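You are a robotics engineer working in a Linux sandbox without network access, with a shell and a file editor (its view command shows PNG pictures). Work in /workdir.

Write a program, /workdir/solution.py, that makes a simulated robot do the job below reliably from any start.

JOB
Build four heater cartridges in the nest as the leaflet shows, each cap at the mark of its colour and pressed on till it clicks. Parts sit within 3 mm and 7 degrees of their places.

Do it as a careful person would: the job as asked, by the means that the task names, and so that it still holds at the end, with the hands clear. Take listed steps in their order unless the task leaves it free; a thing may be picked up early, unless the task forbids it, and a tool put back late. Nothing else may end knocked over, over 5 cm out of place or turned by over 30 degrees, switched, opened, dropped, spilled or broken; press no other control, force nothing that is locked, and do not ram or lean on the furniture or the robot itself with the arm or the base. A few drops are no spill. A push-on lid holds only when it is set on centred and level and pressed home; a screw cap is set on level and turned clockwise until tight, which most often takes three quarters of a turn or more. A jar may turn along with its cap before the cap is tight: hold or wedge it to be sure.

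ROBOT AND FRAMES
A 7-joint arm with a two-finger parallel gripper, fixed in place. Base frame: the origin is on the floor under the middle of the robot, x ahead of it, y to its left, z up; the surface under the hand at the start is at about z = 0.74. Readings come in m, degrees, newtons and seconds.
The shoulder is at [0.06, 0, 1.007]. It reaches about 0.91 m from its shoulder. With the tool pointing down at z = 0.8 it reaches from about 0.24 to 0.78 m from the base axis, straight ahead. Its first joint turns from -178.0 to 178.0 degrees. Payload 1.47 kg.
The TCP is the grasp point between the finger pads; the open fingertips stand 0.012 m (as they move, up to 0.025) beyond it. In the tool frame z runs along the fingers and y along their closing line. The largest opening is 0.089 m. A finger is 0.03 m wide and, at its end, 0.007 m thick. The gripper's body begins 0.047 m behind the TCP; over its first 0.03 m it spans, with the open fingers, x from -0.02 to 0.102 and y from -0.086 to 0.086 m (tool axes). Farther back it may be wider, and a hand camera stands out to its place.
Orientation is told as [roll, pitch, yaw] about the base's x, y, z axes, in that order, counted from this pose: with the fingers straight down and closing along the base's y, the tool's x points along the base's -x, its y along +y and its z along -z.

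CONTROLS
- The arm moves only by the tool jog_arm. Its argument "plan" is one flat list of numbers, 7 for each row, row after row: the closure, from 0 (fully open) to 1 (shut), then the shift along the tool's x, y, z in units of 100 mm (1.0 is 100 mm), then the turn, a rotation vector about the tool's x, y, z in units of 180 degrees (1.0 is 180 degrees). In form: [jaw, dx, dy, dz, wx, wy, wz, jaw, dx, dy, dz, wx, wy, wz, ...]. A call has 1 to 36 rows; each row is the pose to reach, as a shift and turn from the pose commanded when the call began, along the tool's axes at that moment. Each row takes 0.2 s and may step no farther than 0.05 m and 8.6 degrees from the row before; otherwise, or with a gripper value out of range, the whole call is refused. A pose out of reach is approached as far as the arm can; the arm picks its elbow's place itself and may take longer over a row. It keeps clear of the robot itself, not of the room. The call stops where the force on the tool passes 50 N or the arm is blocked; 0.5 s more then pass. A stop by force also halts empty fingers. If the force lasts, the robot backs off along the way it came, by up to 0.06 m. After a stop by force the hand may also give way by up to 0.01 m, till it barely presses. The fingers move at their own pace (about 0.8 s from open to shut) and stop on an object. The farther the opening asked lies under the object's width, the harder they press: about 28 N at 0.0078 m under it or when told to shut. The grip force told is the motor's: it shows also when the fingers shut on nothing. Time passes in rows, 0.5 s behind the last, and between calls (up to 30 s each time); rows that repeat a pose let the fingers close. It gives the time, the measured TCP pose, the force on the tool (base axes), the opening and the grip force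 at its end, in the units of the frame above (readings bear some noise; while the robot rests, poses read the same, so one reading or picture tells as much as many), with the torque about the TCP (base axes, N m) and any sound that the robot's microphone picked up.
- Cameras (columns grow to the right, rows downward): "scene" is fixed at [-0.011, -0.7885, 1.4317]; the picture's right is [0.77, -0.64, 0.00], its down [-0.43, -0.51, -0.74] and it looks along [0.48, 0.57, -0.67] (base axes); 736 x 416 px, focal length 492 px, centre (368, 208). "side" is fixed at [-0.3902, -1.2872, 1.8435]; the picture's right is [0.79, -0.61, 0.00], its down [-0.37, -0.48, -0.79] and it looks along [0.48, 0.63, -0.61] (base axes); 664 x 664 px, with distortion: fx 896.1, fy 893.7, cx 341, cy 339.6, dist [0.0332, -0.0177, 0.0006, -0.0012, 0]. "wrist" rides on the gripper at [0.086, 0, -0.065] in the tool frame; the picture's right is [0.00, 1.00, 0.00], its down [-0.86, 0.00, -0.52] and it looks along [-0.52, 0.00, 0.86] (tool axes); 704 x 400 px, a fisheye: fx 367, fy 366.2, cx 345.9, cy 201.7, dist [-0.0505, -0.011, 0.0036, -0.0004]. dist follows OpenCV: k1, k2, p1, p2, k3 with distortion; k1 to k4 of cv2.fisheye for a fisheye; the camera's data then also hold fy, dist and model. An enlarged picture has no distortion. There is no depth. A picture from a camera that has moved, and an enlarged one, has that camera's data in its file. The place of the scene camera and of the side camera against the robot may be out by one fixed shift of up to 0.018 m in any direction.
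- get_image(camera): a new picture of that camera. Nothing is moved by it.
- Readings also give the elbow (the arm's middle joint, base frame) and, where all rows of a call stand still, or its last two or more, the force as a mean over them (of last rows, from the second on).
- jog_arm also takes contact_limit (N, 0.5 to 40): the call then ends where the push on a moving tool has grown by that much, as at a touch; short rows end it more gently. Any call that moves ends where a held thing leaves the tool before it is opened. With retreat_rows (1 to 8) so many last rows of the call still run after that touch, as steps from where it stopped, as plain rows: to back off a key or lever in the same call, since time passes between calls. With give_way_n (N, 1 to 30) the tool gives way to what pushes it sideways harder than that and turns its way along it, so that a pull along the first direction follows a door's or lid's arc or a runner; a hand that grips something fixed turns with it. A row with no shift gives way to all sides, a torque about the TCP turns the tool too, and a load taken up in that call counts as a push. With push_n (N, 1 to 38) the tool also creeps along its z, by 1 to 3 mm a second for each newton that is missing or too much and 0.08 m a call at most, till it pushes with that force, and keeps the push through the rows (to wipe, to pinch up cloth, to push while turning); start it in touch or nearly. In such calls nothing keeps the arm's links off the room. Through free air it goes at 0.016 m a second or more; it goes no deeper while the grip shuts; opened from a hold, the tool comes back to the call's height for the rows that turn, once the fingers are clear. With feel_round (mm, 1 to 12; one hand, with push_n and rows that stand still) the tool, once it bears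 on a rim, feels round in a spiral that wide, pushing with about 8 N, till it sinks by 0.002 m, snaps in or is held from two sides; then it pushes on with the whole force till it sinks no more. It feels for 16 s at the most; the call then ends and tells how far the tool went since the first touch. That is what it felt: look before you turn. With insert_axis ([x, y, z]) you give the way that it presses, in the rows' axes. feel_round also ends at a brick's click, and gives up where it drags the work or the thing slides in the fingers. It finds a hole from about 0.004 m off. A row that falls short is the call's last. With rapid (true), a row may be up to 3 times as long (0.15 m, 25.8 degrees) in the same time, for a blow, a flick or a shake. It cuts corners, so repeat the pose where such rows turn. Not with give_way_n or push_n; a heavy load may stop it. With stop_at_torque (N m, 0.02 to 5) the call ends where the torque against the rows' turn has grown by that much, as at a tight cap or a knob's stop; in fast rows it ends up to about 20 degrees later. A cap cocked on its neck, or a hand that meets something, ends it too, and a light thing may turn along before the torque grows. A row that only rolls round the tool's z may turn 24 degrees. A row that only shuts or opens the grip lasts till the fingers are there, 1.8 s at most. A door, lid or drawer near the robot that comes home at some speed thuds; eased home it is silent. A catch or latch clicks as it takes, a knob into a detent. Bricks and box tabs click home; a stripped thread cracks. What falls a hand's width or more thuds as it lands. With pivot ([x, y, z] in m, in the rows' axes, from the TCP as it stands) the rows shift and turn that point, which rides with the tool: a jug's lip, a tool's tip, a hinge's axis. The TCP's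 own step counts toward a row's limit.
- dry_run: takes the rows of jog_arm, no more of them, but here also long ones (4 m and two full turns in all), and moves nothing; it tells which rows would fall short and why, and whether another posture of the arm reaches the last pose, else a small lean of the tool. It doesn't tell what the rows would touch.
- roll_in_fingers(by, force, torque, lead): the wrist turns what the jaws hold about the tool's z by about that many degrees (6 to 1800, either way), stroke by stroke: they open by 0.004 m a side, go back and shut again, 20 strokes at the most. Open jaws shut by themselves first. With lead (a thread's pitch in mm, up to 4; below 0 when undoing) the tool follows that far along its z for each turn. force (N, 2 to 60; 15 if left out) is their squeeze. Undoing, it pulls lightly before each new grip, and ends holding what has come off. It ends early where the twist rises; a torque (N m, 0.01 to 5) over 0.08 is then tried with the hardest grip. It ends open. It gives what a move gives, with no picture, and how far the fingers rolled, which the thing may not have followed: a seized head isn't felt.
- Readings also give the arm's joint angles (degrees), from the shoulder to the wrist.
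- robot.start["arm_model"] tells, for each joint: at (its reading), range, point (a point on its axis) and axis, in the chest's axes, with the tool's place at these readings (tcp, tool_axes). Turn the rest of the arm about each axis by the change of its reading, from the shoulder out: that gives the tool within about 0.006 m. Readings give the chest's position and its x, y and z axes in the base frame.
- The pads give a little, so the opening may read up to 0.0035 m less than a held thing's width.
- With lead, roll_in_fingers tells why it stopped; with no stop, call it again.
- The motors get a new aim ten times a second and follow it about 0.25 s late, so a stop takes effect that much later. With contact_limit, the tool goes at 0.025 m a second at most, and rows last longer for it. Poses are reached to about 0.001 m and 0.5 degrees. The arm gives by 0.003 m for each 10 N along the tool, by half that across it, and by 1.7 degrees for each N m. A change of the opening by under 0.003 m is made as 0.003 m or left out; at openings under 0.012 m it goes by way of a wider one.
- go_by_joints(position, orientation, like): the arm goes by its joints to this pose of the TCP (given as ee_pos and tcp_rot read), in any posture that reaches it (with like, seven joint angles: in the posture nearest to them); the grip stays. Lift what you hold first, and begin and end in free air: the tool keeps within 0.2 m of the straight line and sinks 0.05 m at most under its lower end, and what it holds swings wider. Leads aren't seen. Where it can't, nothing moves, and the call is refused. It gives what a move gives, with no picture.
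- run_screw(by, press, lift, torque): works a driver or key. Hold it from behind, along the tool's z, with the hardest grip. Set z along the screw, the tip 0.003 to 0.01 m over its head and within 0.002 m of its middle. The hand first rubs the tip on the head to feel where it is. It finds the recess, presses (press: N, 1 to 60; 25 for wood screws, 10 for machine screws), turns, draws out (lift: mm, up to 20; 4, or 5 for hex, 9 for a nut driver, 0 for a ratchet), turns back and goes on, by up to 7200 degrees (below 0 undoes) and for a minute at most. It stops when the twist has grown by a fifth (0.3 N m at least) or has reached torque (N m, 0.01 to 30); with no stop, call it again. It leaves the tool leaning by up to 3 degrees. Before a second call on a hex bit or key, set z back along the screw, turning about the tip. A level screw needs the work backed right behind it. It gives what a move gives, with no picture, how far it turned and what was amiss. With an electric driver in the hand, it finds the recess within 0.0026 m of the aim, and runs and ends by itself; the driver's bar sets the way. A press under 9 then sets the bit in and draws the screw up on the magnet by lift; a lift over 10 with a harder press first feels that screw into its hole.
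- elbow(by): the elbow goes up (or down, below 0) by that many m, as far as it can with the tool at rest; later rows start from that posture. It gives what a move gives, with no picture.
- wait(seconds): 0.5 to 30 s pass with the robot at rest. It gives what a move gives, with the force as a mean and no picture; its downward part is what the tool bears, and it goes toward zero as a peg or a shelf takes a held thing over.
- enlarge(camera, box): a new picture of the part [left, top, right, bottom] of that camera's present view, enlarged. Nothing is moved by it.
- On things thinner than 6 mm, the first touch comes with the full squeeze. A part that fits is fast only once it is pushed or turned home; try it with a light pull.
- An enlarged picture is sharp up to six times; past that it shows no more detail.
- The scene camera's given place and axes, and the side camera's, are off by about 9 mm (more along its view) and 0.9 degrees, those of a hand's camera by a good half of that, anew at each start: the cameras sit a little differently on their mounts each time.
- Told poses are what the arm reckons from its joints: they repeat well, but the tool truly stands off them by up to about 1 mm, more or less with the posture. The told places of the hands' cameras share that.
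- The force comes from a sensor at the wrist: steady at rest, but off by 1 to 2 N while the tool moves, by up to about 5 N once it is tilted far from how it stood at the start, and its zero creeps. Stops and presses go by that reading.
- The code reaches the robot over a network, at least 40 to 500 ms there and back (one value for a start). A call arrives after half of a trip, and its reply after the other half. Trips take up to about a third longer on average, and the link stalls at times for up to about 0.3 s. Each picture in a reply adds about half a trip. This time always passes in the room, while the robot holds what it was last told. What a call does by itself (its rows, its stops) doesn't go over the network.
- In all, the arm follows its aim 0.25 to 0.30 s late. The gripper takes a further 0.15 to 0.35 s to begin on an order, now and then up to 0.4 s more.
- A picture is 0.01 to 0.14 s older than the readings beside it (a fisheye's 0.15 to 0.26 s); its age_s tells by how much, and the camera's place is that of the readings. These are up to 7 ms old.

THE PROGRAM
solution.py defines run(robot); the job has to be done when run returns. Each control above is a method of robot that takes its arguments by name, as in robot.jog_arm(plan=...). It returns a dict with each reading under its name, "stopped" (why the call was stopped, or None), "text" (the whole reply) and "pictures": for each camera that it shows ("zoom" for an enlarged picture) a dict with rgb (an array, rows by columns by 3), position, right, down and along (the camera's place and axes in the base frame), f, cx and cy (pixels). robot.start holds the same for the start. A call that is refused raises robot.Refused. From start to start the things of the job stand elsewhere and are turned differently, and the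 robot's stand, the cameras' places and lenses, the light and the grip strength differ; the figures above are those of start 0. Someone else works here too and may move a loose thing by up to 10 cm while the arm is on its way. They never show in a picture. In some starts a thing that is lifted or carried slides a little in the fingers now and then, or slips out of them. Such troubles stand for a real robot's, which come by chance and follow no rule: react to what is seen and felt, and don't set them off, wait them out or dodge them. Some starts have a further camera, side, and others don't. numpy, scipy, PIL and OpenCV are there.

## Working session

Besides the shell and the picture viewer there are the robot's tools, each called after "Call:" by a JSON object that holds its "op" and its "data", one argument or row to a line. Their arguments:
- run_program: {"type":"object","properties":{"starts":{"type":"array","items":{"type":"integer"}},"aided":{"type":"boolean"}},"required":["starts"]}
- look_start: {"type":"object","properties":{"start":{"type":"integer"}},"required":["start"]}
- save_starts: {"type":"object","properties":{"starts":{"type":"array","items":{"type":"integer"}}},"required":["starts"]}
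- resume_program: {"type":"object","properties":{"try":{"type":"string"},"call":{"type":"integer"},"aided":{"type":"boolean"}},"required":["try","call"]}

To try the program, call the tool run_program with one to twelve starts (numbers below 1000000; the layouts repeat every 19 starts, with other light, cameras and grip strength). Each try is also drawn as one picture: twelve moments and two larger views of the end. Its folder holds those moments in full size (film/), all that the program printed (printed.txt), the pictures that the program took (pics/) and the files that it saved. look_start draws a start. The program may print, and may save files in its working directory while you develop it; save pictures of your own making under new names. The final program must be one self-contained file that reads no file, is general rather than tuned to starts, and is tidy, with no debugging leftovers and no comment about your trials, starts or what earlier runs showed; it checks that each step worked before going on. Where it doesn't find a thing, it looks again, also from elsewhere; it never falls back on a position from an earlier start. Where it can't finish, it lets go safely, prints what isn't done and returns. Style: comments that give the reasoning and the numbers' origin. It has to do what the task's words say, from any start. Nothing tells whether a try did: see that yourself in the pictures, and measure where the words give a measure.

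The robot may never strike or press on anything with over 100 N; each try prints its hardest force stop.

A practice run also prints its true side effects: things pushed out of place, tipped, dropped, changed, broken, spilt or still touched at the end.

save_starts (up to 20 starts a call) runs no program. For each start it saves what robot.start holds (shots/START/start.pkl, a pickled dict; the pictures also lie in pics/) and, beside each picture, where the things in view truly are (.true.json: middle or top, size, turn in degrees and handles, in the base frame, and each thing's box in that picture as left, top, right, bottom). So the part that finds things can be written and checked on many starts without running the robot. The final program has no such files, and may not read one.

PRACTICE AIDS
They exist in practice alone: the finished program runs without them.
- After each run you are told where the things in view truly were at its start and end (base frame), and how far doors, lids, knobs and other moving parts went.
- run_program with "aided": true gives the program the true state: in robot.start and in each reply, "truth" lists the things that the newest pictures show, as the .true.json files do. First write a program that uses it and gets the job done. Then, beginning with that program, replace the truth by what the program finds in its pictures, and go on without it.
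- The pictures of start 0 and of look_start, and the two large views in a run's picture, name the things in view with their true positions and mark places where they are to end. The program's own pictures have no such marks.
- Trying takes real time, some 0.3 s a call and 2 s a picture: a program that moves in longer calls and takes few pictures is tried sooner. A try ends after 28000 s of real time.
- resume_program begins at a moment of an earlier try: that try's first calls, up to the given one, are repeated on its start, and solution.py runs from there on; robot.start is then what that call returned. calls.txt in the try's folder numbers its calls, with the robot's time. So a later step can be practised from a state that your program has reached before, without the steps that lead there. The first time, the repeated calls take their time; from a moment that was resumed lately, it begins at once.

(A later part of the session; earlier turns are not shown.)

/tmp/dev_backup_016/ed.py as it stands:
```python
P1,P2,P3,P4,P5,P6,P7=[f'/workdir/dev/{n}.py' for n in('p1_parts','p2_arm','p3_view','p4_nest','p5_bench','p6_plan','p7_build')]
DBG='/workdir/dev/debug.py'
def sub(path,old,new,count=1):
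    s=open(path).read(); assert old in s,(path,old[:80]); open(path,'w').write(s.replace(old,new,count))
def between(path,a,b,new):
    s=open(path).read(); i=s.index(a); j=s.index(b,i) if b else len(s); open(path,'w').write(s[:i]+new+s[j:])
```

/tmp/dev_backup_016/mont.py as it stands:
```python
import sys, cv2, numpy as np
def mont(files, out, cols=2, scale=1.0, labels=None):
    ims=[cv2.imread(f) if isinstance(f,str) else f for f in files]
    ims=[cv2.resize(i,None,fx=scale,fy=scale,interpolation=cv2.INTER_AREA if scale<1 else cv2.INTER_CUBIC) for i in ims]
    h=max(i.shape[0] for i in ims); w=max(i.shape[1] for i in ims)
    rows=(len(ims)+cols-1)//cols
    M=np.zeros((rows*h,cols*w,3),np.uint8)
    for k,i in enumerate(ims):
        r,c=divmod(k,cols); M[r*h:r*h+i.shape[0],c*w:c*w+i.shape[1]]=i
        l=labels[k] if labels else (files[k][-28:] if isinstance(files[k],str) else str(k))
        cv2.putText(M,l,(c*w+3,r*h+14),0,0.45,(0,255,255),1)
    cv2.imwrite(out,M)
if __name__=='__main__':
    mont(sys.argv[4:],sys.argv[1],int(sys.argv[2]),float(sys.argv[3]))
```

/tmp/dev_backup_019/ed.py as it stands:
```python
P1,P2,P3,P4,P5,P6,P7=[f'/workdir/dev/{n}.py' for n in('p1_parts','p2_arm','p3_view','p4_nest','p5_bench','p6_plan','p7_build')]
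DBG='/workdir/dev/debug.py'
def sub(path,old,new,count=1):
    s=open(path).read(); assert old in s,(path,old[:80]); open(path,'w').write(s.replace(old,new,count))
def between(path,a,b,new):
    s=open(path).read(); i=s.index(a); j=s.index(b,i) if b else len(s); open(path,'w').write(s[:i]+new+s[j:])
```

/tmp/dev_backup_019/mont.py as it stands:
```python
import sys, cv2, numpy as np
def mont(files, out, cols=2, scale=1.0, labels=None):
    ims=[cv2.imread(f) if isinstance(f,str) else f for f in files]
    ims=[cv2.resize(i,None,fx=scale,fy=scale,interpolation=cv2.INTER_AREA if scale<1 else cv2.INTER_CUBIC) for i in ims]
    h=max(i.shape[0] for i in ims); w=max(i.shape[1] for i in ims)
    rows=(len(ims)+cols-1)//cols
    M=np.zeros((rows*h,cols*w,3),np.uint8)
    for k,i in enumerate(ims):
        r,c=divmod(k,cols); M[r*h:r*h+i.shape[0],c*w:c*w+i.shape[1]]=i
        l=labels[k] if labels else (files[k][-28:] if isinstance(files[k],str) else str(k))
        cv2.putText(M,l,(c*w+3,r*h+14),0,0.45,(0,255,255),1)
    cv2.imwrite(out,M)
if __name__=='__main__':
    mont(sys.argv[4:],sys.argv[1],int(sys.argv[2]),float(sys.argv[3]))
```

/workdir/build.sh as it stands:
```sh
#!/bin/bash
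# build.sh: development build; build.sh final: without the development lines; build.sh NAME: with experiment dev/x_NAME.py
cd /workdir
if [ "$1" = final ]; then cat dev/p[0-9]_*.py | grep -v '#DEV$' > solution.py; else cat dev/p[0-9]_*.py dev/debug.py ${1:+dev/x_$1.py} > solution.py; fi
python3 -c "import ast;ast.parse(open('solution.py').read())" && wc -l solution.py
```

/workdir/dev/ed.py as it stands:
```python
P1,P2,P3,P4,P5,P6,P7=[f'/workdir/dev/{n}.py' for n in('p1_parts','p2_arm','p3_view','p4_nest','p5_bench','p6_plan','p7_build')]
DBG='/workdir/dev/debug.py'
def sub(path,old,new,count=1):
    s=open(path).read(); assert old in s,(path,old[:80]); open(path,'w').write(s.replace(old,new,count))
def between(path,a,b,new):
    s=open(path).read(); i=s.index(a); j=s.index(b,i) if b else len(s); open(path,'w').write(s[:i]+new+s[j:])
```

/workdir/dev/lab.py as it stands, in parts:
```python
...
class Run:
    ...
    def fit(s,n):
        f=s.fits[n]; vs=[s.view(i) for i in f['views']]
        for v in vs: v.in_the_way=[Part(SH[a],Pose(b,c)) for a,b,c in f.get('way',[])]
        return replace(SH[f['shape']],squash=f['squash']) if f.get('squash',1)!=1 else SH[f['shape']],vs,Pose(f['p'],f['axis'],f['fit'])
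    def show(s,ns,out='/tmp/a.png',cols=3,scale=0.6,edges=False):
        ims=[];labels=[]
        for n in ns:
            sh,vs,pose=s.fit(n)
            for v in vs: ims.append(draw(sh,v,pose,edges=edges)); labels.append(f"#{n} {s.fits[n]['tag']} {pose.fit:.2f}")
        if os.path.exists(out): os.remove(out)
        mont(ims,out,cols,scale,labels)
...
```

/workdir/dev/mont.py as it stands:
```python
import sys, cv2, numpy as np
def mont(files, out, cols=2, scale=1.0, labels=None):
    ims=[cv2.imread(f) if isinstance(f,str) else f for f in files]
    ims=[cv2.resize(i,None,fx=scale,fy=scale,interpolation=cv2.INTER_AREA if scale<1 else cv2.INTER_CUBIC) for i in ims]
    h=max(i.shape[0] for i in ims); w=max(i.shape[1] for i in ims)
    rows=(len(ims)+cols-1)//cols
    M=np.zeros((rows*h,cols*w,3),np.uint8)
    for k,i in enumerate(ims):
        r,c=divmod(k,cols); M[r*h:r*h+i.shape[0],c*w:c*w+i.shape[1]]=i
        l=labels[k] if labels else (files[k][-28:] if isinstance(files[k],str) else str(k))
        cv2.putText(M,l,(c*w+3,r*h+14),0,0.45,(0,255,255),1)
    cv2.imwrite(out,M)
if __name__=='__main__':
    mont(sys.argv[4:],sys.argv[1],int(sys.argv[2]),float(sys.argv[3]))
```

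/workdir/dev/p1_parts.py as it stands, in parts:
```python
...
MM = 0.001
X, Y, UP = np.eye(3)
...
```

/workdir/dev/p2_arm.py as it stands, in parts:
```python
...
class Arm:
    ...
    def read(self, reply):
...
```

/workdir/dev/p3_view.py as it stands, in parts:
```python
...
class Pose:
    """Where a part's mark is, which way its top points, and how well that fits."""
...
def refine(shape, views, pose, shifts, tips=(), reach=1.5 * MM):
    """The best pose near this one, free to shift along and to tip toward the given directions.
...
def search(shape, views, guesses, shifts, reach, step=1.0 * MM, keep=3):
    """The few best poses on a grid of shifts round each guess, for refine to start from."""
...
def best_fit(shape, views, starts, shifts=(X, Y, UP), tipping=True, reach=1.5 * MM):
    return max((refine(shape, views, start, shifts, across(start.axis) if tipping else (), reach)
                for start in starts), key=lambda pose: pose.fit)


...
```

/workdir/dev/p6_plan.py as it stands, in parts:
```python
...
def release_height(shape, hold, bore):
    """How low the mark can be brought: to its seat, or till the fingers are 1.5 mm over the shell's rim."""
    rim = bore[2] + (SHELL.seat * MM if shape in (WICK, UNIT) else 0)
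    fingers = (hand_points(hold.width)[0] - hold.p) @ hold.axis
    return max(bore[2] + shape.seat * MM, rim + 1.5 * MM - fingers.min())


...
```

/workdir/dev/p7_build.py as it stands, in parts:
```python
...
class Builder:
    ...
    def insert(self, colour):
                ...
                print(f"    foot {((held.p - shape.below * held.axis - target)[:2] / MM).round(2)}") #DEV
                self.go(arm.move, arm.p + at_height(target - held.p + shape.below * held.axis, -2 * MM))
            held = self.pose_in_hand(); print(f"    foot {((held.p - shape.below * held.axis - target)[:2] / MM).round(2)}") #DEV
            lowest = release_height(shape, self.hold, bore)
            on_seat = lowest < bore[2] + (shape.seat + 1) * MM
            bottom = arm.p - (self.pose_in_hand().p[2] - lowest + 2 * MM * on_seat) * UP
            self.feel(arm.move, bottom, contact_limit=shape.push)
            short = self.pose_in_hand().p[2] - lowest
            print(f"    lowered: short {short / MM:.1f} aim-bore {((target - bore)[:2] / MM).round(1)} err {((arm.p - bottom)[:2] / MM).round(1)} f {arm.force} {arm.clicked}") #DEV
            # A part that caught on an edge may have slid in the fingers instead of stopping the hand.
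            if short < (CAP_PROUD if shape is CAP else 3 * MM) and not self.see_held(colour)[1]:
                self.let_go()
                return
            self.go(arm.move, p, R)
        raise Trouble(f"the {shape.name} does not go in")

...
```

```bash
cd /workdir; for s in 57 58 59 60 67; do awk '/^shell/{on=1} /^wick/{on=0} on&&/foot|lowered/' runs/025_start$s/log.txt | sed 's/    foot//; s/    lowered://; s/False//' | tr -s ' ' | paste - - - - | cut -c1-170; echo; done
```

```text
 [-0.19 -0.01]	 [ 0.01 -0.11]	 [ 0.11 -0.11]	 short -0.2 aim-bore [-0.3 0.1] err [0.2 0.3] f [-1.2 0.8 3.5] 
 [-0.36 0.08]	 [-0.46 0.08]	 [ 0.54 -0.12]	 short 0.4 aim-bore [-0.3 -0.2] err [ 0.2 -0.1] f [-2. 1. 4.2] 
 [-0.4 0.1]	 [0.9 0.3]	 [-0.7 0.3]	 short 0.1 aim-bore [-0.3 0. ] err [ 0.6 -0.4] f [-0.6 0.5 2.7] 
 [0.18 0.32]	 [ 0.18 -0.58]	 [0.08 0.32]	 short 20.9 aim-bore [-0.4 -0.1] err [0. 0.] f [-0.3 0.3 -0.3] 
 [-0.74 0.32]	 [ 0.66 -0.58]	 [-0.14 0.62]	 short -0.8 aim-bore [-0.2 -0. ] err [-0.1 -0.2] f [-1.1 0.2 3. ] 

 [0.2 0.02]	 [-0.4 -0.88]	 [-0.3 0.82]	 short 0.1 aim-bore [-0.4 -0.5] err [ 0.7 -0.5] f [-0.2 -2.6 3.1] 
 [-0.95 -0.41]	 [ 0.45 -0.21]	 [-0.75 0.69]	 short 20.7 aim-bore [ 0.1 -0.4] err [0.7 0.1] f [ 0.2 -0.5 -0.3] 
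 [-0.27 0.09]	 [-0.37 -0.11]	 [ 1.03 -0.01]	 short 21.4 aim-bore [-0.2 -0.6] err [0.2 0.2] f [ 0.1 -0.4 -0.2] 
 [ 0.17 -0.03]	 [0.27 0.07]	 [0.17 0.07]	 short -0.5 aim-bore [-0.7 -0.9] err [0.5 0. ] f [-1. -1.5 3. ] 
 [-0.26 0.03]	 [ 0.84 -0.87]	 [-0.96 1.13]	 short -0.1 aim-bore [-0.2 -0.5] err [ 1.1 -0.6] f [-1.4 -3.1 3.3] 
 [-0.11 0.34]	 [-0.11 0.24]	 [-0.11 0.14]	 short -0.5 aim-bore [ 0.1 -0.5] err [-0.4 -0.7] f [-0.7 -1.1 2. ] 

 [0.72 0.15]	 [-0.08 -0.05]	 [ 0.02 -0.15]	 short -0.4 aim-bore [-0.4 -0.3] err [0.1 0.4] f [-0.4 0.2 4.2] 
 [-0.5 -0.28]	 [-0.4 -0.38]	 [0.91 0.4 ]	 short 21.5 aim-bore [-0.3 -0.1] err [-0.1 -0.5] f [ 0. -0.2 0.5] 
 [ 0.44 -0.32]	 [ 0.34 -0.12]	 [-0.36 0.78]	 short -0.2 aim-bore [-0.5 -0.2] err [ 0.5 -0.7] f [-0.6 -0.3 4.6] 
 [ 0.64 -0.76]	 [-0.88 -0.04]	 [0.12 0.56]	 short -0.3 aim-bore [-0.5 -0.1] err [ 0.2 -0.4] f [-1.3 0. 4.3] 
 [-0.15 -0.93]	 [0.15 0.57]	 [-0.95 -0.33]	 short -0.1 aim-bore [-0.7 -0.3] err [0.8 0.2] f [-0.7 0. 4. ] 

 [-0.83 0.15]	 [-0.33 -1.15]	 [0.27 0.45]	 short 0.3 aim-bore [-0.6 -0.1] err [-0.1 -0.4] f [-1.3 -0.2 4. ] 
 [-0.01 -0.31]	 [-0.11 0.59]	 [ 0.41 -0.43]	 short 21.8 aim-bore [-0.4 -0.4] err [1.2 0.1] f [0.1 0.2 0.4] 
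 [-0.58 0.73]	 [ 0.12 -0.47]	 [ 0.12 -0.17]	 short -0.2 aim-bore [-0.4 -0.1] err [0.2 0.3] f [-1.6 0.1 4.5] 
 [-0.29 -0.12]	 [-0.39 -0.12]	 [0.61 0.08]	 short 0.1 aim-bore [-0.5 -0.2] err [-0.2 -0.2] f [-2.6 0.1 6.2] 
 [-0.4 -0.03]	 [ 0. -0.23]	 [-0.2 -0.23]	 short 0.3 aim-bore [-0.6 -0.1] err [0.5 0.7] f [-1.2 -0.1 5. ] 

 [0.15 0.11]	 [0.15 0.11]	 [ 0.25 -0.19]	 short 21.1 aim-bore [ 0.1 -0.6] err [0.7 0.5] f [ 0. 0. -0.3] 
 [-0.21 -0.18]	 [-0.41 -0.08]	 [-0.11 -0.08]	 short -0.2 aim-bore [ 0.2 -0.4] err [ 0.4 -0.1] f [-1.4 -0.5 3.2] 
 [0.14 0.11]	 [ 0.02 -0.03]	 [-0.08 -0.03]	 short 0.0 aim-bore [-0.3 -0.5] err [ 0.1 -0.1] f [-2.2 -0.3 4.1] 
 [ 0.14 -0.22]	 [ 0.14 -0.32]	 [-0.46 0.68]	 short 0.1 aim-bore [-0.1 -0.7] err [ 0.3 -0.1] f [-1. -0.9 3.2] 
 [0.04 0.58]	 [-0.26 -0.42]	 [0.34 0.28]	 short 0.1 aim-bore [-0.2 -0.5] err [0.2 0.1] f [-0.5 -0.5 3.9] 
```

```bash
cd /workdir; python3 - <<'E'
exec(open('dev/ed.py').read())
between(P7,"            # Play in the joints leaves the part's foot","            lowest = release_height(shape, self.hold, bore)","")
E
./build.sh drops
```

```text
1988 solution.py
```

Call:
{"op": "run_program", "data": {
  "starts": [61,5,7,14],
  "aided": true
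}}

```text
start 61: the program ran to its end; ended at 9582 s after 5151 calls; force stops 0; side effects: none; picture: runs/029_start61/film.png
truly, at the start (base frame, m): large shell middle [0.196, 0.724, 0.775], turned -27.0 degrees; large wick middle [0.162, 0.656, 0.766], turned -27.0 degrees; large unit middle [0.834, 0.306, 0.75], turned 97.0 degrees; brass contact middle [0.532, 0.165, 0.75], turned -50.0 degrees; large shell middle [0.246, 0.703, 0.775], turned -27.0 degrees; large wick middle [0.208, 0.628, 0.766], turned -27.0 degrees; large unit middle [0.852, 0.254, 0.75], turned 55.0 degrees; brass contact middle [0.56, 0.118, 0.75], turned -50.0 degrees; large shell middle [0.291, 0.673, 0.775], turned -27.0 degrees; large wick middle [0.256, 0.602, 0.766], turned -27.0 degrees; large unit middle [0.653, 0.373, 0.75], turned 82.0 degrees; brass contact middle [0.599, 0.08, 0.75], turned -50.0 degrees; large shell middle [0.342, 0.654, 0.775], turned -27.0 degrees; large wick middle [0.307, 0.584, 0.766], turned -27.0 degrees; large unit middle [0.571, 0.473, 0.75], turned 19.0 degrees; brass contact middle [0.634, 0.039, 0.75], turned -50.0 degrees
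truly, at the end (base frame, m): large shell middle [0.414, 0.495, 0.777], turned -59.0 degrees; large wick middle [0.414, 0.495, 0.77], turned -28.0 degrees; large unit middle [0.496, 0.413, 0.792], turned 104.0 degrees; brass contact middle [0.454, 0.454, 0.817], turned -19.0 degrees; large shell middle [0.455, 0.454, 0.777], turned -55.0 degrees; large wick middle [0.495, 0.412, 0.77], turned -115.0 degrees; large unit middle [0.537, 0.372, 0.792], turned 99.0 degrees; brass contact middle [0.537, 0.372, 0.817], turned -51.0 degrees; large shell middle [0.537, 0.372, 0.777], turned -35.0 degrees; large wick middle [0.454, 0.453, 0.77], turned 151.0 degrees; large unit middle [0.455, 0.454, 0.792], turned 125.0 degrees; brass contact middle [0.496, 0.413, 0.817], turned 63.0 degrees; large shell middle [0.496, 0.413, 0.777], turned -76.0 degrees; large wick middle [0.536, 0.372, 0.77], turned -52.0 degrees; large unit middle [0.414, 0.495, 0.792], turned -148.0 degrees; brass contact middle [0.415, 0.495, 0.817], turned 121.0 degrees
42 Not done: the green cartridge lacks its cap.
Not done: the blue cartridge lacks its cap. [9503s cpu 3040s 1638 MB]

start 5: the program ran to its end; ended at 2528 s after 1533 calls; force stops 0; side effects: none; picture: runs/029_start5/film.png
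truly, at the start (base frame, m): large shell middle [0.454, 0.34, 0.775], turned -76.0 degrees; large wick middle [0.38, 0.322, 0.766], turned -76.0 degrees; large unit middle [0.591, -0.09, 0.75], turned 87.0 degrees; brass contact middle [0.353, -0.276, 0.75], turned -97.0 degrees; large shell middle [0.47, 0.289, 0.775], turned -76.0 degrees; large wick middle [0.388, 0.269, 0.766], turned -76.0 degrees; large unit middle [0.683, -0.423, 0.75], turned 116.0 degrees; brass contact middle [0.339, -0.329, 0.75], turned -97.0 degrees; large shell middle [0.475, 0.234, 0.775], turned -76.0 degrees; large wick middle [0.399, 0.216, 0.766], turned -76.0 degrees; large unit middle [0.559, -0.164, 0.75], turned -32.0 degrees; brass contact middle [0.337, -0.383, 0.75], turned -97.0 degrees; large shell middle [0.494, 0.183, 0.775], turned -76.0 degrees; large wick middle [0.418, 0.165, 0.766], turned -76.0 degrees; large unit middle [0.375, -0.568, 0.75], turned -53.0 degrees; brass contact middle [0.331, -0.437, 0.75], turned -97.0 degrees
truly, at the end (base frame, m): large shell middle [0.493, 0.007, 0.777], turned -172.0 degrees; large wick middle [0.493, -0.051, 0.77], turned -159.0 degrees; large unit middle [0.493, 0.007, 0.792], turned -11.0 degrees; brass contact middle [0.494, 0.006, 0.817], turned 112.0 degrees; large shell middle [0.493, -0.109, 0.777], turned -114.0 degrees; large wick middle [0.493, 0.007, 0.77], turned -113.0 degrees; large unit middle [0.493, -0.167, 0.792], turned -48.0 degrees; brass contact middle [0.493, -0.108, 0.817], turned -56.0 degrees; large shell middle [0.493, -0.051, 0.777], turned -115.0 degrees; large wick middle [0.493, -0.167, 0.77], turned -126.0 degrees; large unit middle [0.493, -0.051, 0.792], turned 42.0 degrees;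 brass contact middle [0.493, -0.167, 0.817], turned -9.0 degrees; large shell middle [0.493, -0.167, 0.777], turned -118.0 degrees; large wick middle [0.494, -0.109, 0.77], turned 127.0 degrees; large unit middle [0.493, -0.109, 0.792], turned 112.0 degrees; brass contact middle [0.493, -0.051, 0.817], turned -46.0 degrees
10 red cap: the cap is not in the fingers; looking again
All four cartridges are built. [1958s cpu 359s 554 MB]

start 7: the program ran to its end; ended at 1546 s after 947 calls; force stops 0; side effects: none; picture: runs/029_start7/film.png
truly, at the start (base frame, m): large shell middle [0.493, 0.322, 0.775], turned -77.0 degrees; large wick middle [0.418, 0.305, 0.766], turned -77.0 degrees; large unit middle [0.375, -0.037, 0.75], turned 20.0 degrees; brass contact middle [0.385, -0.324, 0.75], turned -87.0 degrees; large shell middle [0.507, 0.27, 0.775], turned -77.0 degrees; large wick middle [0.426, 0.252, 0.766], turned -77.0 degrees; large unit middle [0.264, -0.399, 0.749], turned 85.0 degrees; brass contact middle [0.38, -0.378, 0.75], turned -87.0 degrees; large shell middle [0.512, 0.216, 0.775], turned -77.0 degrees; large wick middle [0.435, 0.199, 0.766], turned -77.0 degrees; large unit middle [0.605, -0.028, 0.75], turned 73.0 degrees; brass contact middle [0.388, -0.432, 0.75], turned -87.0 degrees; large shell middle [0.53, 0.164, 0.775], turned -77.0 degrees; large wick middle [0.454, 0.147, 0.766], turned -77.0 degrees; large unit middle [0.59, -0.215, 0.75], turned -110.0 degrees; brass contact middle [0.391, -0.486, 0.75], turned -87.0 degrees
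truly, at the end (base frame, m): large shell middle [0.493, 0.007, 0.777], turned -118.0 degrees; large wick middle [0.494, 0.007, 0.77], turned -116.0 degrees; large unit middle [0.493, -0.11, 0.792], turned 119.0 degrees; brass contact middle [0.493, 0.007, 0.817], turned -47.0 degrees; large shell middle [0.493, -0.051, 0.777], turned -117.0 degrees; large wick middle [0.494, -0.109, 0.77], turned -21.0 degrees; large unit middle [0.493, -0.167, 0.792], turned 38.0 degrees; brass contact middle [0.493, -0.167, 0.817], turned -57.0 degrees; large shell middle [0.493, -0.109, 0.777], turned -107.0 degrees; large wick middle [0.494, -0.051, 0.77], turned -122.0 degrees; large unit middle [0.493, 0.007, 0.792], turned 70.0 degrees; brass contact middle [0.494, -0.109, 0.817], turned -46.0 degrees; large shell middle [0.493, -0.167, 0.777], turned -118.0 degrees; large wick middle [0.493, -0.167, 0.77], turned -131.0 degrees; large unit middle [0.493, -0.051, 0.792], turned -90.0 degrees; brass contact middle [0.493, -0.051, 0.817], turned -38.0 degrees
4 red cap: the cap is not in the fingers; looking again
All four cartridges are built. [1277s cpu 152s 449 MB]

start 14: the program ran to its end; ended at 3727 s after 2344 calls; force stops 0; side effects: none; picture: runs/029_start14/film.png
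truly, at the start (base frame, m): large shell middle [0.176, 0.576, 0.775], turned -51.0 degrees; large wick middle [0.116, 0.527, 0.766], turned -51.0 degrees; large unit middle [0.366, 0.171, 0.75], turned -1.0 degrees; brass contact middle [0.491, 0.072, 0.75], turned -49.0 degrees; large shell middle [0.212, 0.535, 0.775], turned -51.0 degrees; large wick middle [0.147, 0.483, 0.766], turned -51.0 degrees; large unit middle [0.412, 0.051, 0.755], turned -50.0 degrees; brass contact middle [0.522, 0.027, 0.75], turned -49.0 degrees; large shell middle [0.241, 0.489, 0.775], turned -51.0 degrees; large wick middle [0.18, 0.44, 0.766], turned -51.0 degrees; large unit middle [0.772, 0.166, 0.75], turned 140.0 degrees; brass contact middle [0.561, -0.01, 0.75], turned -49.0 degrees; large shell middle [0.28, 0.451, 0.775], turned -51.0 degrees; large wick middle [0.219, 0.402, 0.766], turned -51.0 degrees; large unit middle [0.745, 0.286, 0.75], turned -157.0 degrees; brass contact middle [0.597, -0.05, 0.75], turned -49.0 degrees
truly, at the end (base frame, m): large shell middle [0.379, 0.389, 0.777], turned -82.0 degrees; large wick middle [0.379, 0.389, 0.77], turned -176.0 degrees; large unit middle [0.42, 0.348, 0.792], turned -94.0 degrees; brass contact middle [0.379, 0.389, 0.817], turned 26.0 degrees; large shell middle [0.42, 0.348, 0.777], turned -92.0 degrees; large wick middle [0.502, 0.266, 0.77], turned -107.0 degrees; large unit middle [0.502, 0.266, 0.792], turned 129.0 degrees; brass contact middle [0.461, 0.307, 0.817], turned -7.0 degrees; large shell middle [0.461, 0.307, 0.777], turned -50.0 degrees; large wick middle [0.462, 0.307, 0.77], turned -63.0 degrees; large unit middle [0.379, 0.389, 0.792], turned 176.0 degrees; brass contact middle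 [0.502, 0.266, 0.817], turned -19.0 degrees; large shell middle [0.502, 0.266, 0.777], turned -83.0 degrees; large wick middle [0.42, 0.348, 0.77], turned -67.0 degrees; large unit middle [0.461, 0.307, 0.792], turned 124.0 degrees; brass contact middle [0.439, 0.298, 0.778], turned 55.0 degrees
23 yellow contact: given up, as it is not in after 10 attempts
Not done: the yellow cartridge lacks its contact, cap. [3113s cpu 865s 635 MB]
```

```bash
cd /workdir; grep -E "DROPPED|looking again|given up|while putting|on the way|^rake|^(unit|contact|cap|shell|wick) .*(lay|tilt [^-0]|tilt -[1-9])" runs/029_start61/log.txt | cut -c1-135 | sed 's/; looking again//' | tr -s ' ' | head -120
```

```text
shell yellow: at [0.2465 0.7034 0.8059] [0. 0. 1.] fit 0.59 tilt 20 [3. 0. 7.] cost 0.0 
shell red: at [0.1966 0.722 0.8059] [0. 0. 1.] fit 0.47 tilt 20 [3. 0. 7.] cost 0.0 
DROPPED wick 0.62 [0.459 0.44 0.887]
green wick: the wick is not in the fingers
wick yellow: at [0.3123 0.666 0.7879] [0. 0. 1.] fit 0.87 tilt 10 [ 1. 0. 10.] cost 0.0 
DROPPED wick 1 [0.455 0.453 0.909]
yellow wick: the wick is not in the fingers
wick yellow: at [0.4835 0.5234 0.7525] [-0.97 -0.24 0.01] fit 0.73 tilt 90 [ 7. 0. 17.] cost 1.6 lay 4.1
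DROPPED wick 0.69 [0.405 0.498 0.906]
red wick: the wick is not in the fingers
wick red: at [0.2577 0.5985 0.7563] [-0.79 0.61 0. ] fit 0.66 tilt 70 [15. 0. 15.] cost 0.9 lay 2.3
unit blue: at [0.8629 0.2448 0.7529] [ 0.8 -0.57 0.21] fit 0.63 tilt 180 [ 0. 0. 32.] cost 2.1 lay 0.9
unit blue: at [0.3761 0.2902 0.7529] [ 0.98 -0.02 0.2 ] fit 0.58 tilt 60 [ 4. 0. 18.] cost 0.8 
unit green: at [0.8464 0.3063 0.7529] [0.97 0.11 0.21] fit 0.61 tilt 120 [-8. 0. 18.] cost 2.2 lay 1.7
unit green: at [0.2428 0.4295 0.7529] [0.01 0.98 0.2 ] fit 0.56 tilt 60 [ 4. 0. 18.] cost 0.8 
unit yellow: at [0.575 0.4589 0.7532] [ 0.32 -0.92 0.22] fit 0.60 tilt 60 [ 4. 0. 18.] cost 2.6 
DROPPED unit 0.29 [0.472 0.455 0.947]
yellow unit: the unit is not in the fingers
unit yellow: at [0.6663 0.3696 0.7531] [ 0.97 -0.14 0.21] fit 0.52 tilt 180 [-6. 0. 32.] cost 1.3 lay 0.9
unit yellow: at [0.3749 0.2907 0.7529] [ 0.98 -0.03 0.21] fit 0.60 tilt 60 [ 4. 0. 18.] cost 0.8 
rake unit at [0.5128 0.3917 0.7829] [-0.37 -0.89 0.25] way [-0.77 -0.64 0. ] cost 0.4 lean 25 facing 30 depth 34
red unit: the unit did not come along with the fingers
rake unit at [0.5065 0.3867 0.7829] [-0.38 -0.9 0.21] way [-0.77 -0.64 0. ] cost 0.4 lean 25 facing 60 depth 34
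red unit: the unit did not come along with the fingers
unit red: at [0.4554 0.3444 0.7539] [-0.65 -0.58 -0.48] fit 0.60 tilt 180 [ 0. 0. 32.] cost 1.1 lay 0.9
unit red: at [0.4182 0.2527 0.7529] [ 0.98 -0. 0.2 ] fit 0.61 tilt 60 [ 4. 0. 18.] cost 0.8 
DROPPED unit 0.27 [0.417 0.382 0.942]
red unit: the unit is not in the fingers
unit red: at [0.4917 0.3034 0.7529] [ 0.89 -0.42 0.21] fit 0.45 tilt 70 [ 0. 0. 21.] cost 1.4 
DROPPED contact 0.31 [0.545 0.25 0.907]
green contact: the contact is not in the fingers
green contact: the fingers met something short of the contact
DROPPED contact 0.63 [0.461 0.396 0.906]
red contact: the contact is not in the fingers
DROPPED cap 0.61 [0.543 0.354 0.89 ]
blue cap: the cap is not in the fingers
cap blue: at [0.5337 0.2567 0.7425] [-0. -0. -1.] fit 0.83 tilt 150 [14. 0. 29.] cost 1.4 lay 16.3
blue cap: the fingers met something short of the cap
cap blue: at [0.5337 0.2566 0.7425] [-0. -0. -1.] fit 0.82 tilt 150 [14. 0. 29.] cost 1.7 lay 16.3
blue cap: the cap is not in the fingers
blue cap: there is no room or reach to get at the cap
blue cap: there is no room or reach to get at the cap
blue cap: there is no room or reach to get at the cap
blue cap: there is no room or reach to get at the cap
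blue cap: there is no room or reach to get at the cap
blue cap: there is no room or reach to get at the cap
blue cap: there is no room or reach to get at the cap
blue cap: given up, as it is not in after 10 attempts
cap green: at [0.4415 0.2656 0.7667] [-0.32 -0.32 0.89] fit 0.82 tilt -30 [ 5. 0. 16.] cost 1.8 lay 0.1
green cap: the fingers met something short of the cap
cap green: at [0.4417 0.2656 0.7667] [-0.32 -0.32 0.89] fit 0.82 tilt -10 [-9. 0. 13.] cost 2.5 
green cap: the fingers met something short of the cap
green cap: the fingers met something short of the cap
rake cap at [0.4417 0.2655 0.7667] [-0.32 -0.32 0.89] way [0.17 0.98 0. ] cost 0.0 lean 25 facing 90 depth 37
cap green: at [0.4503 0.306 0.7677] [-0.41 -0.48 0.78] fit 0.75 tilt -20 [-2. 0. 12.] cost 0.0 
green cap: the fingers met something short of the cap
cap green: at [0.4502 0.3057 0.7677] [-0.43 -0.48 0.76] fit 0.82 tilt -10 [-1. 0. 15.] cost 2.9 
green cap: the fingers met something short of the cap
cap green: at [0.4512 0.307 0.7679] [-0.43 -0.49 0.76] fit 0.81 tilt -40 [ 8. 0. 16.] cost 3.6 lay 2.1
green cap: the fingers met something short of the cap
rake cap at [0.4512 0.3071 0.7677] [-0.43 -0.49 0.76] way [-0.17 0.98 0. ] cost 0.8 lean 25 facing 90 depth 42
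rake cap at [0.4394 0.3424 0.7678] [-0.51 -0.51 0.69] way [-0.5 0.87 0. ] cost -0.8 lean 25 facing 120 depth 43
cap green: at [0.4216 0.3686 0.7677] [-0.52 -0.53 0.67] fit 0.82 tilt -30 [-3. 0. 12.] cost 0.0 lay 2.0
green cap: the fingers met something short of the cap
green cap: given up, as it is not in after 10 attempts
rake cap at [0.4742 0.3162 0.7637] [-0.52 -0.53 0.67] way [-0.5 0.87 0. ] cost 6.5 lean 25 facing 120 depth 43
rake cap at [0.4533 0.3385 0.7637] [-0.52 -0.54 0.66] way [ 0.77 -0.64 0. ] cost 6.7 lean 25 facing -30 depth 43
rake cap at [0.4639 0.3193 0.7628] [-0.62 -0.62 0.48] way [-0.17 0.98 0. ] cost 7.6 lean 25 facing 90 depth 45
cap yellow: at [0.4582 0.3495 0.7737] [-0.56 -0.57 0.6 ] fit 0.76 tilt -30 [-15. 0. 16.] cost 3.3 lay 1.5
yellow cap: the cap is no longer where it was seen
rake cap at [0.4581 0.3495 0.7675] [-0.56 -0.57 0.6 ] way [-0.77 -0.64 0. ] cost 3.9 lean 25 facing 30 depth 44
yellow cap: the arm did not get to where it was sent
cap yellow: at [0.4536 0.3433 0.7734] [-0.61 -0.68 0.4 ] fit 0.69 tilt -20 [-16. 5. 11.] cost 5.3 lay 1.5
yellow cap: the cap is no longer where it was seen
rake cap at [0.4537 0.3434 0.7734] [-0.62 -0.68 0.4 ] way [ 0.94 -0.34 0. ] cost 3.6 lean 25 facing 0 depth 45
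rake cap at [0.4742 0.3317 0.77 ] [-0.54 -0.58 0.61] way [-0.5 0.87 0. ] cost 3.2 lean 25 facing -60 depth 44
cap yellow: at [0.4274 0.3337 0.7791] [-0.61 -0.59 0.53] fit 0.67 tilt -0 [-4. 0. 12.] cost 4.0 lay 0.0
yellow cap: the cap is no longer where it was seen
cap yellow: at [0.4274 0.3338 0.7671] [-0.61 -0.59 0.53] fit 0.78 tilt -50 [-9. 0. 16.] cost 1.4 lay 1.6
yellow cap: the fingers met something short of the cap
yellow cap: given up, as it is not in after 10 attempts
rake cap at [0.4022 0.3595 0.7672] [-0.61 -0.59 0.54] way [-0.17 0.98 0. ] cost 0.4 lean 25 facing 90 depth 45
cap red: at [0.3936 0.397 0.7677] [-0.52 -0.53 0.67] fit 0.76 tilt -30 [-3. 0. 12.] cost 0.0 lay 1.2
red cap: the fingers met something short of the cap
cap red: at [0.3936 0.3969 0.7677] [-0.53 -0.53 0.67] fit 0.84 tilt 40 [-8. -3. 14.] cost 3.9 lay 1.5
red cap: the fingers met something short of the cap
cap red: at [0.3936 0.3973 0.7677] [-0.53 -0.53 0.67] fit 0.84 tilt 40 [16. 0. 11.] cost 5.4 lay 1.5
red cap: the fingers met something short of the cap
rake cap at [0.3934 0.3972 0.7677] [-0.53 -0.53 0.67] way [-0.5 0.87 0. ] cost -0.0 lean 25 facing 120 depth 43
cap red: at [0.3802 0.4152 0.7677] [-0.53 -0.55 0.65] fit 0.85 tilt -30 [-10. 0. 8.] cost 0.3 lay 1.5
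red cap: the fingers met something short of the cap
cap red: at [0.38 0.415 0.7677] [-0.53 -0.55 0.65] fit 0.84 tilt -0 [-8. 0. 6.] cost 2.0 lay 0.7
```

```bash
cd /workdir; grep -n -E "#[0-9]+ .*(cap)|^cap|cap:|rake|grip|thud" runs/029_start61/log.txt | grep -v "seated\|^[0-9]*:stock" | awk -F: '$1>0' | sed -n '/DROPPED cap/,$p;/cap blue/,$p' | uniq | head -42 | cut -c1-150; grep -m1 "^stock" runs/029_start61/log.txt
```

```text
329:cap blue: at [0.6129 0.1617 0.7609] [0. 0. 1.] fit 0.74 tilt -0 [ 0.  0. 12.] cost 0.0 
330:  #186 t2802 pick cap fit 0.94 p [0.6149 0.1617 0.7617] off-vertical 0.0 
331:    grip 33.1 22.4 f [-2.29 -0.74  0.91]
332:    heard thud 2812.8
334:blue cap: the cap is not in the fingers; looking again
337:  #189 t2875 inspect cap fit 0.83 p [0.5337 0.2567 0.7425] off-vertical 180.0 
339:cap blue: at [0.5337 0.2567 0.7425] [-0. -0. -1.] fit 0.83 tilt 150 [14.  0. 29.] cost 1.4 lay 16.3
340:  #190 t2886 pick cap fit 0.63 p [0.5294 0.2577 0.7425] off-vertical 178.9 
341:blue cap: the fingers met something short of the cap; looking again
344:  #193 t2951 inspect cap fit 0.82 p [0.5337 0.2566 0.7425] off-vertical 180.0 
346:cap blue: at [0.5337 0.2566 0.7425] [-0. -0. -1.] fit 0.82 tilt 150 [14.  0. 29.] cost 1.7 lay 16.3
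347:  #194 t2961 pick cap fit 0.66 p [0.5378 0.2581 0.7425] off-vertical 179.1 
348:    grip 36.7 28.3 f [-0.43 -0.2   3.6 ]
349:    heard thud 2977.5
350:blue cap: the cap is not in the fingers; looking again
353:  #197 t3042 inspect cap fit 0.82 p [0.4416 0.2655 0.7667] off-vertical 27.0 
354:  #198 t3061 inspect cap fit 0.74 p [0.489  0.259  0.7822] off-vertical 27.1 
355:  #199 t3072 inspect cap fit 0.01 p [0.6407 0.1565 0.6956] off-vertical 83.9 
356:  #200 t3084 inspect cap fit 0.05 p [0.531  0.0283 0.73  ] off-vertical 86.9 
357:  #201 t3098 inspect cap fit 0.88 p [0.3028 0.4723 0.7574] off-vertical 0.0 
358:  #202 t3111 inspect cap fit 0.00 p [0.5863 0.0878 0.6952] off-vertical 117.2 
359:  #203 t3124 inspect cap fit 0.00 p [0.6959 0.1246 0.7656] off-vertical 13.4 
360:  #204 t3137 inspect cap fit 0.38 p [0.5364 0.3707 0.7739] off-vertical 6.7 
361:  #205 t3164 inspect cap fit 0.77 p [0.489  0.2589 0.7824] off-vertical 27.2 
362:  #206 t3178 inspect cap fit 0.16 p [0.654  0.3087 0.7523] off-vertical 93.9 
363:  #207 t3191 inspect cap fit 0.13 p [0.1201 0.607  0.7487] off-vertical 93.1 
364:  #208 t3202 inspect cap fit 0.28 p [0.2108 0.7843 0.7465] off-vertical 74.3 
365:  #209 t3214 inspect cap fit 0.15 p [0.348  0.5502 0.7318] off-vertical 101.9 
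366:  #210 t3226 inspect cap fit 0.56 p [0.4134 0.4904 0.7579] off-vertical 168.2 
368:blue cap: there is no room or reach to get at the cap; looking again
371:  #213 t3295 inspect cap fit 0.82 p [0.4415 0.2654 0.7667] off-vertical 27.1 
372:  #214 t3315 inspect cap fit 0.76 p [0.4888 0.259  0.7827] off-vertical 27.1 
373:  #215 t3327 inspect cap fit 0.06 p [0.5089 0.0746 0.7385] off-vertical 90.2 
374:  #216 t3341 inspect cap fit 0.90 p [0.3028 0.4725 0.7577] off-vertical 0.0 
375:  #217 t3350 inspect cap fit 0.00 p [0.6452 0.1503 0.7192] off-vertical 83.4 
376:  #218 t3363 inspect cap fit 0.03 p [0.4798 0.1027 0.7307] off-vertical 163.6 
377:  #219 t3375 inspect cap fit 0.00 p [0.5786 0.0769 0.7335] off-vertical 54.7 
378:  #220 t3388 inspect cap fit 0.38 p [0.5367 0.3711 0.7734] off-vertical 11.4 
379:  #221 t3415 inspect cap fit 0.15 p [0.6538 0.3081 0.7566] off-vertical 93.0 
380:  #222 t3429 inspect cap fit 0.13 p [0.1209 0.6066 0.7481] off-vertical 93.2 
381:  #223 t3440 inspect cap fit 0.54 p [0.3774 0.7068 0.7249] off-vertical 75.0 
382:  #224 t3452 inspect cap fit 0.17 p [0.4415 0.8837 0.7482] off-vertical 52.4 
stock shell:0.63,0.63,0.59,0.47 wick:0.69,0.67,0.63,0.63 unit:0.52,0.60,0.61,0.63 contact:0.63,0.60,0.58,0.50 cap:0.75,0.74,0.73,0.69 64s nest [0.4752 0.4329 0.7699] err [ 14.1  -0.3 -11.1   6.1  -4.    1.5] mount [ 84.1  -0.  -61.1]
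```

View /workdir/runs/029_start61/film.png

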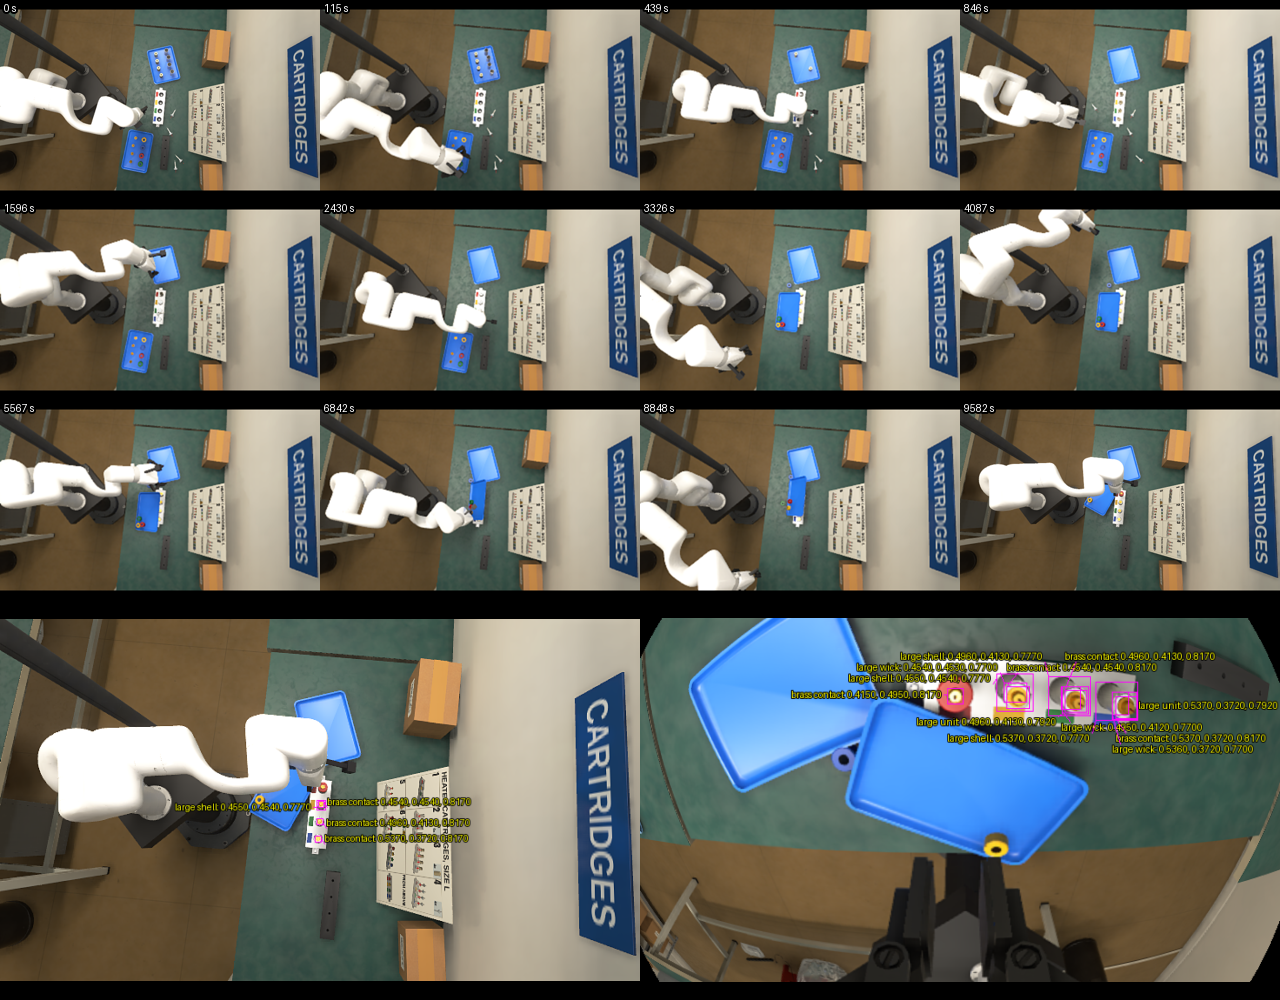

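```bash
cd /workdir; cat > /tmp/t.py <<'E'
exec(open('dev/lab.py').read())
r=Run('029_start61'); r.show([189,190,194],cols=4,scale=0.5)
pickle.dump({n:(r.fits[n],[r.S[i] for i in r.fits[n]['views']]) for n in (189,190,193,194)},open('/tmp/f61.pkl','wb'))
sh,vs,pose=r.fit(189); p0=pose.p
for dz in (0,1.4,3,5):
  print(dz,[round(refine(sh,[v],Pose(pose.p+dz*MM*UP,pose.axis),(X,Y)).fit,2) for v in vs])
print(best_fit(sh,vs,[pose],reach=3*MM))
for n in (190,194):
  sh,vs,pose=r.fit(n)
  for dz in (0,2,4,6,8):
    q=max((refine(sh,vs,s,(X,Y)) for s in search(sh,vs,[Pose(p0+dz*MM*UP,-UP)],(X,Y),8*MM,keep=5)),key=lambda q:q.fit); print(n,dz,((q.p-p0)/MM).round(1),round(q.fit,2))
E
rm -f /tmp/a.png; python3 /tmp/t.py; awk '$1>2960 && $1<2980' runs/029_start61/reads.txt | cut -d' ' -f1-4,15-20
```

```text
0 [0.88, 0.85]
1.4 [0.87, 0.85]
3 [0.82, 0.8]
5 [0.71, 0.7]
Pose(p=array([0.5337, 0.2568, 0.741 ]), axis=array([-0.0062, -0.0003, -1.    ]), fit=0.8393508791923523)
190 0 [-3.6  0.9  0. ] 0.6
190 2 [-7.  -0.4  2. ] 0.39
190 4 [-9.1 -0.7  4. ] 0.34
190 6 [-12.4  -1.3   6. ] 0.29
190 8 [-14.7   2.2   8. ] 0.25
194 0 [4.2 1.6 0. ] 0.61
194 2 [6.4 3.  2. ] 0.47
194 4 [8.4 4.5 4. ] 0.31
194 6 [15.  6.  6.] 0.31
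194 8 [-8.2 -5.1  8. ] 0.25
2961 0.536 0.2573 0.8097 -2.2 -0.9 1.1 0.0449 0.1
2963 0.5392 0.2601 0.7951 -1.7 -0.7 0.7 0.0449 0
2965 0.5411 0.2591 0.7757 -0.5 -2.4 3.7 0.0456 2
2971 0.5404 0.2599 0.7748 -0.7 0.5 3.5 0.0367 28.3
2972 0.5393 0.2592 0.808 -1.6 -0.9 0.4 0.0364 27.7
2974 0.5396 0.2588 0.9605 -1.8 -0.6 -0.3 0.036 26.8
2978 0.2194 0.4621 0.9396 -2.2 -1.1 0.5 0.0256 0
2979 0.2196 0.4621 0.9394 -2.2 -1.1 0.9 0.0256 0
```

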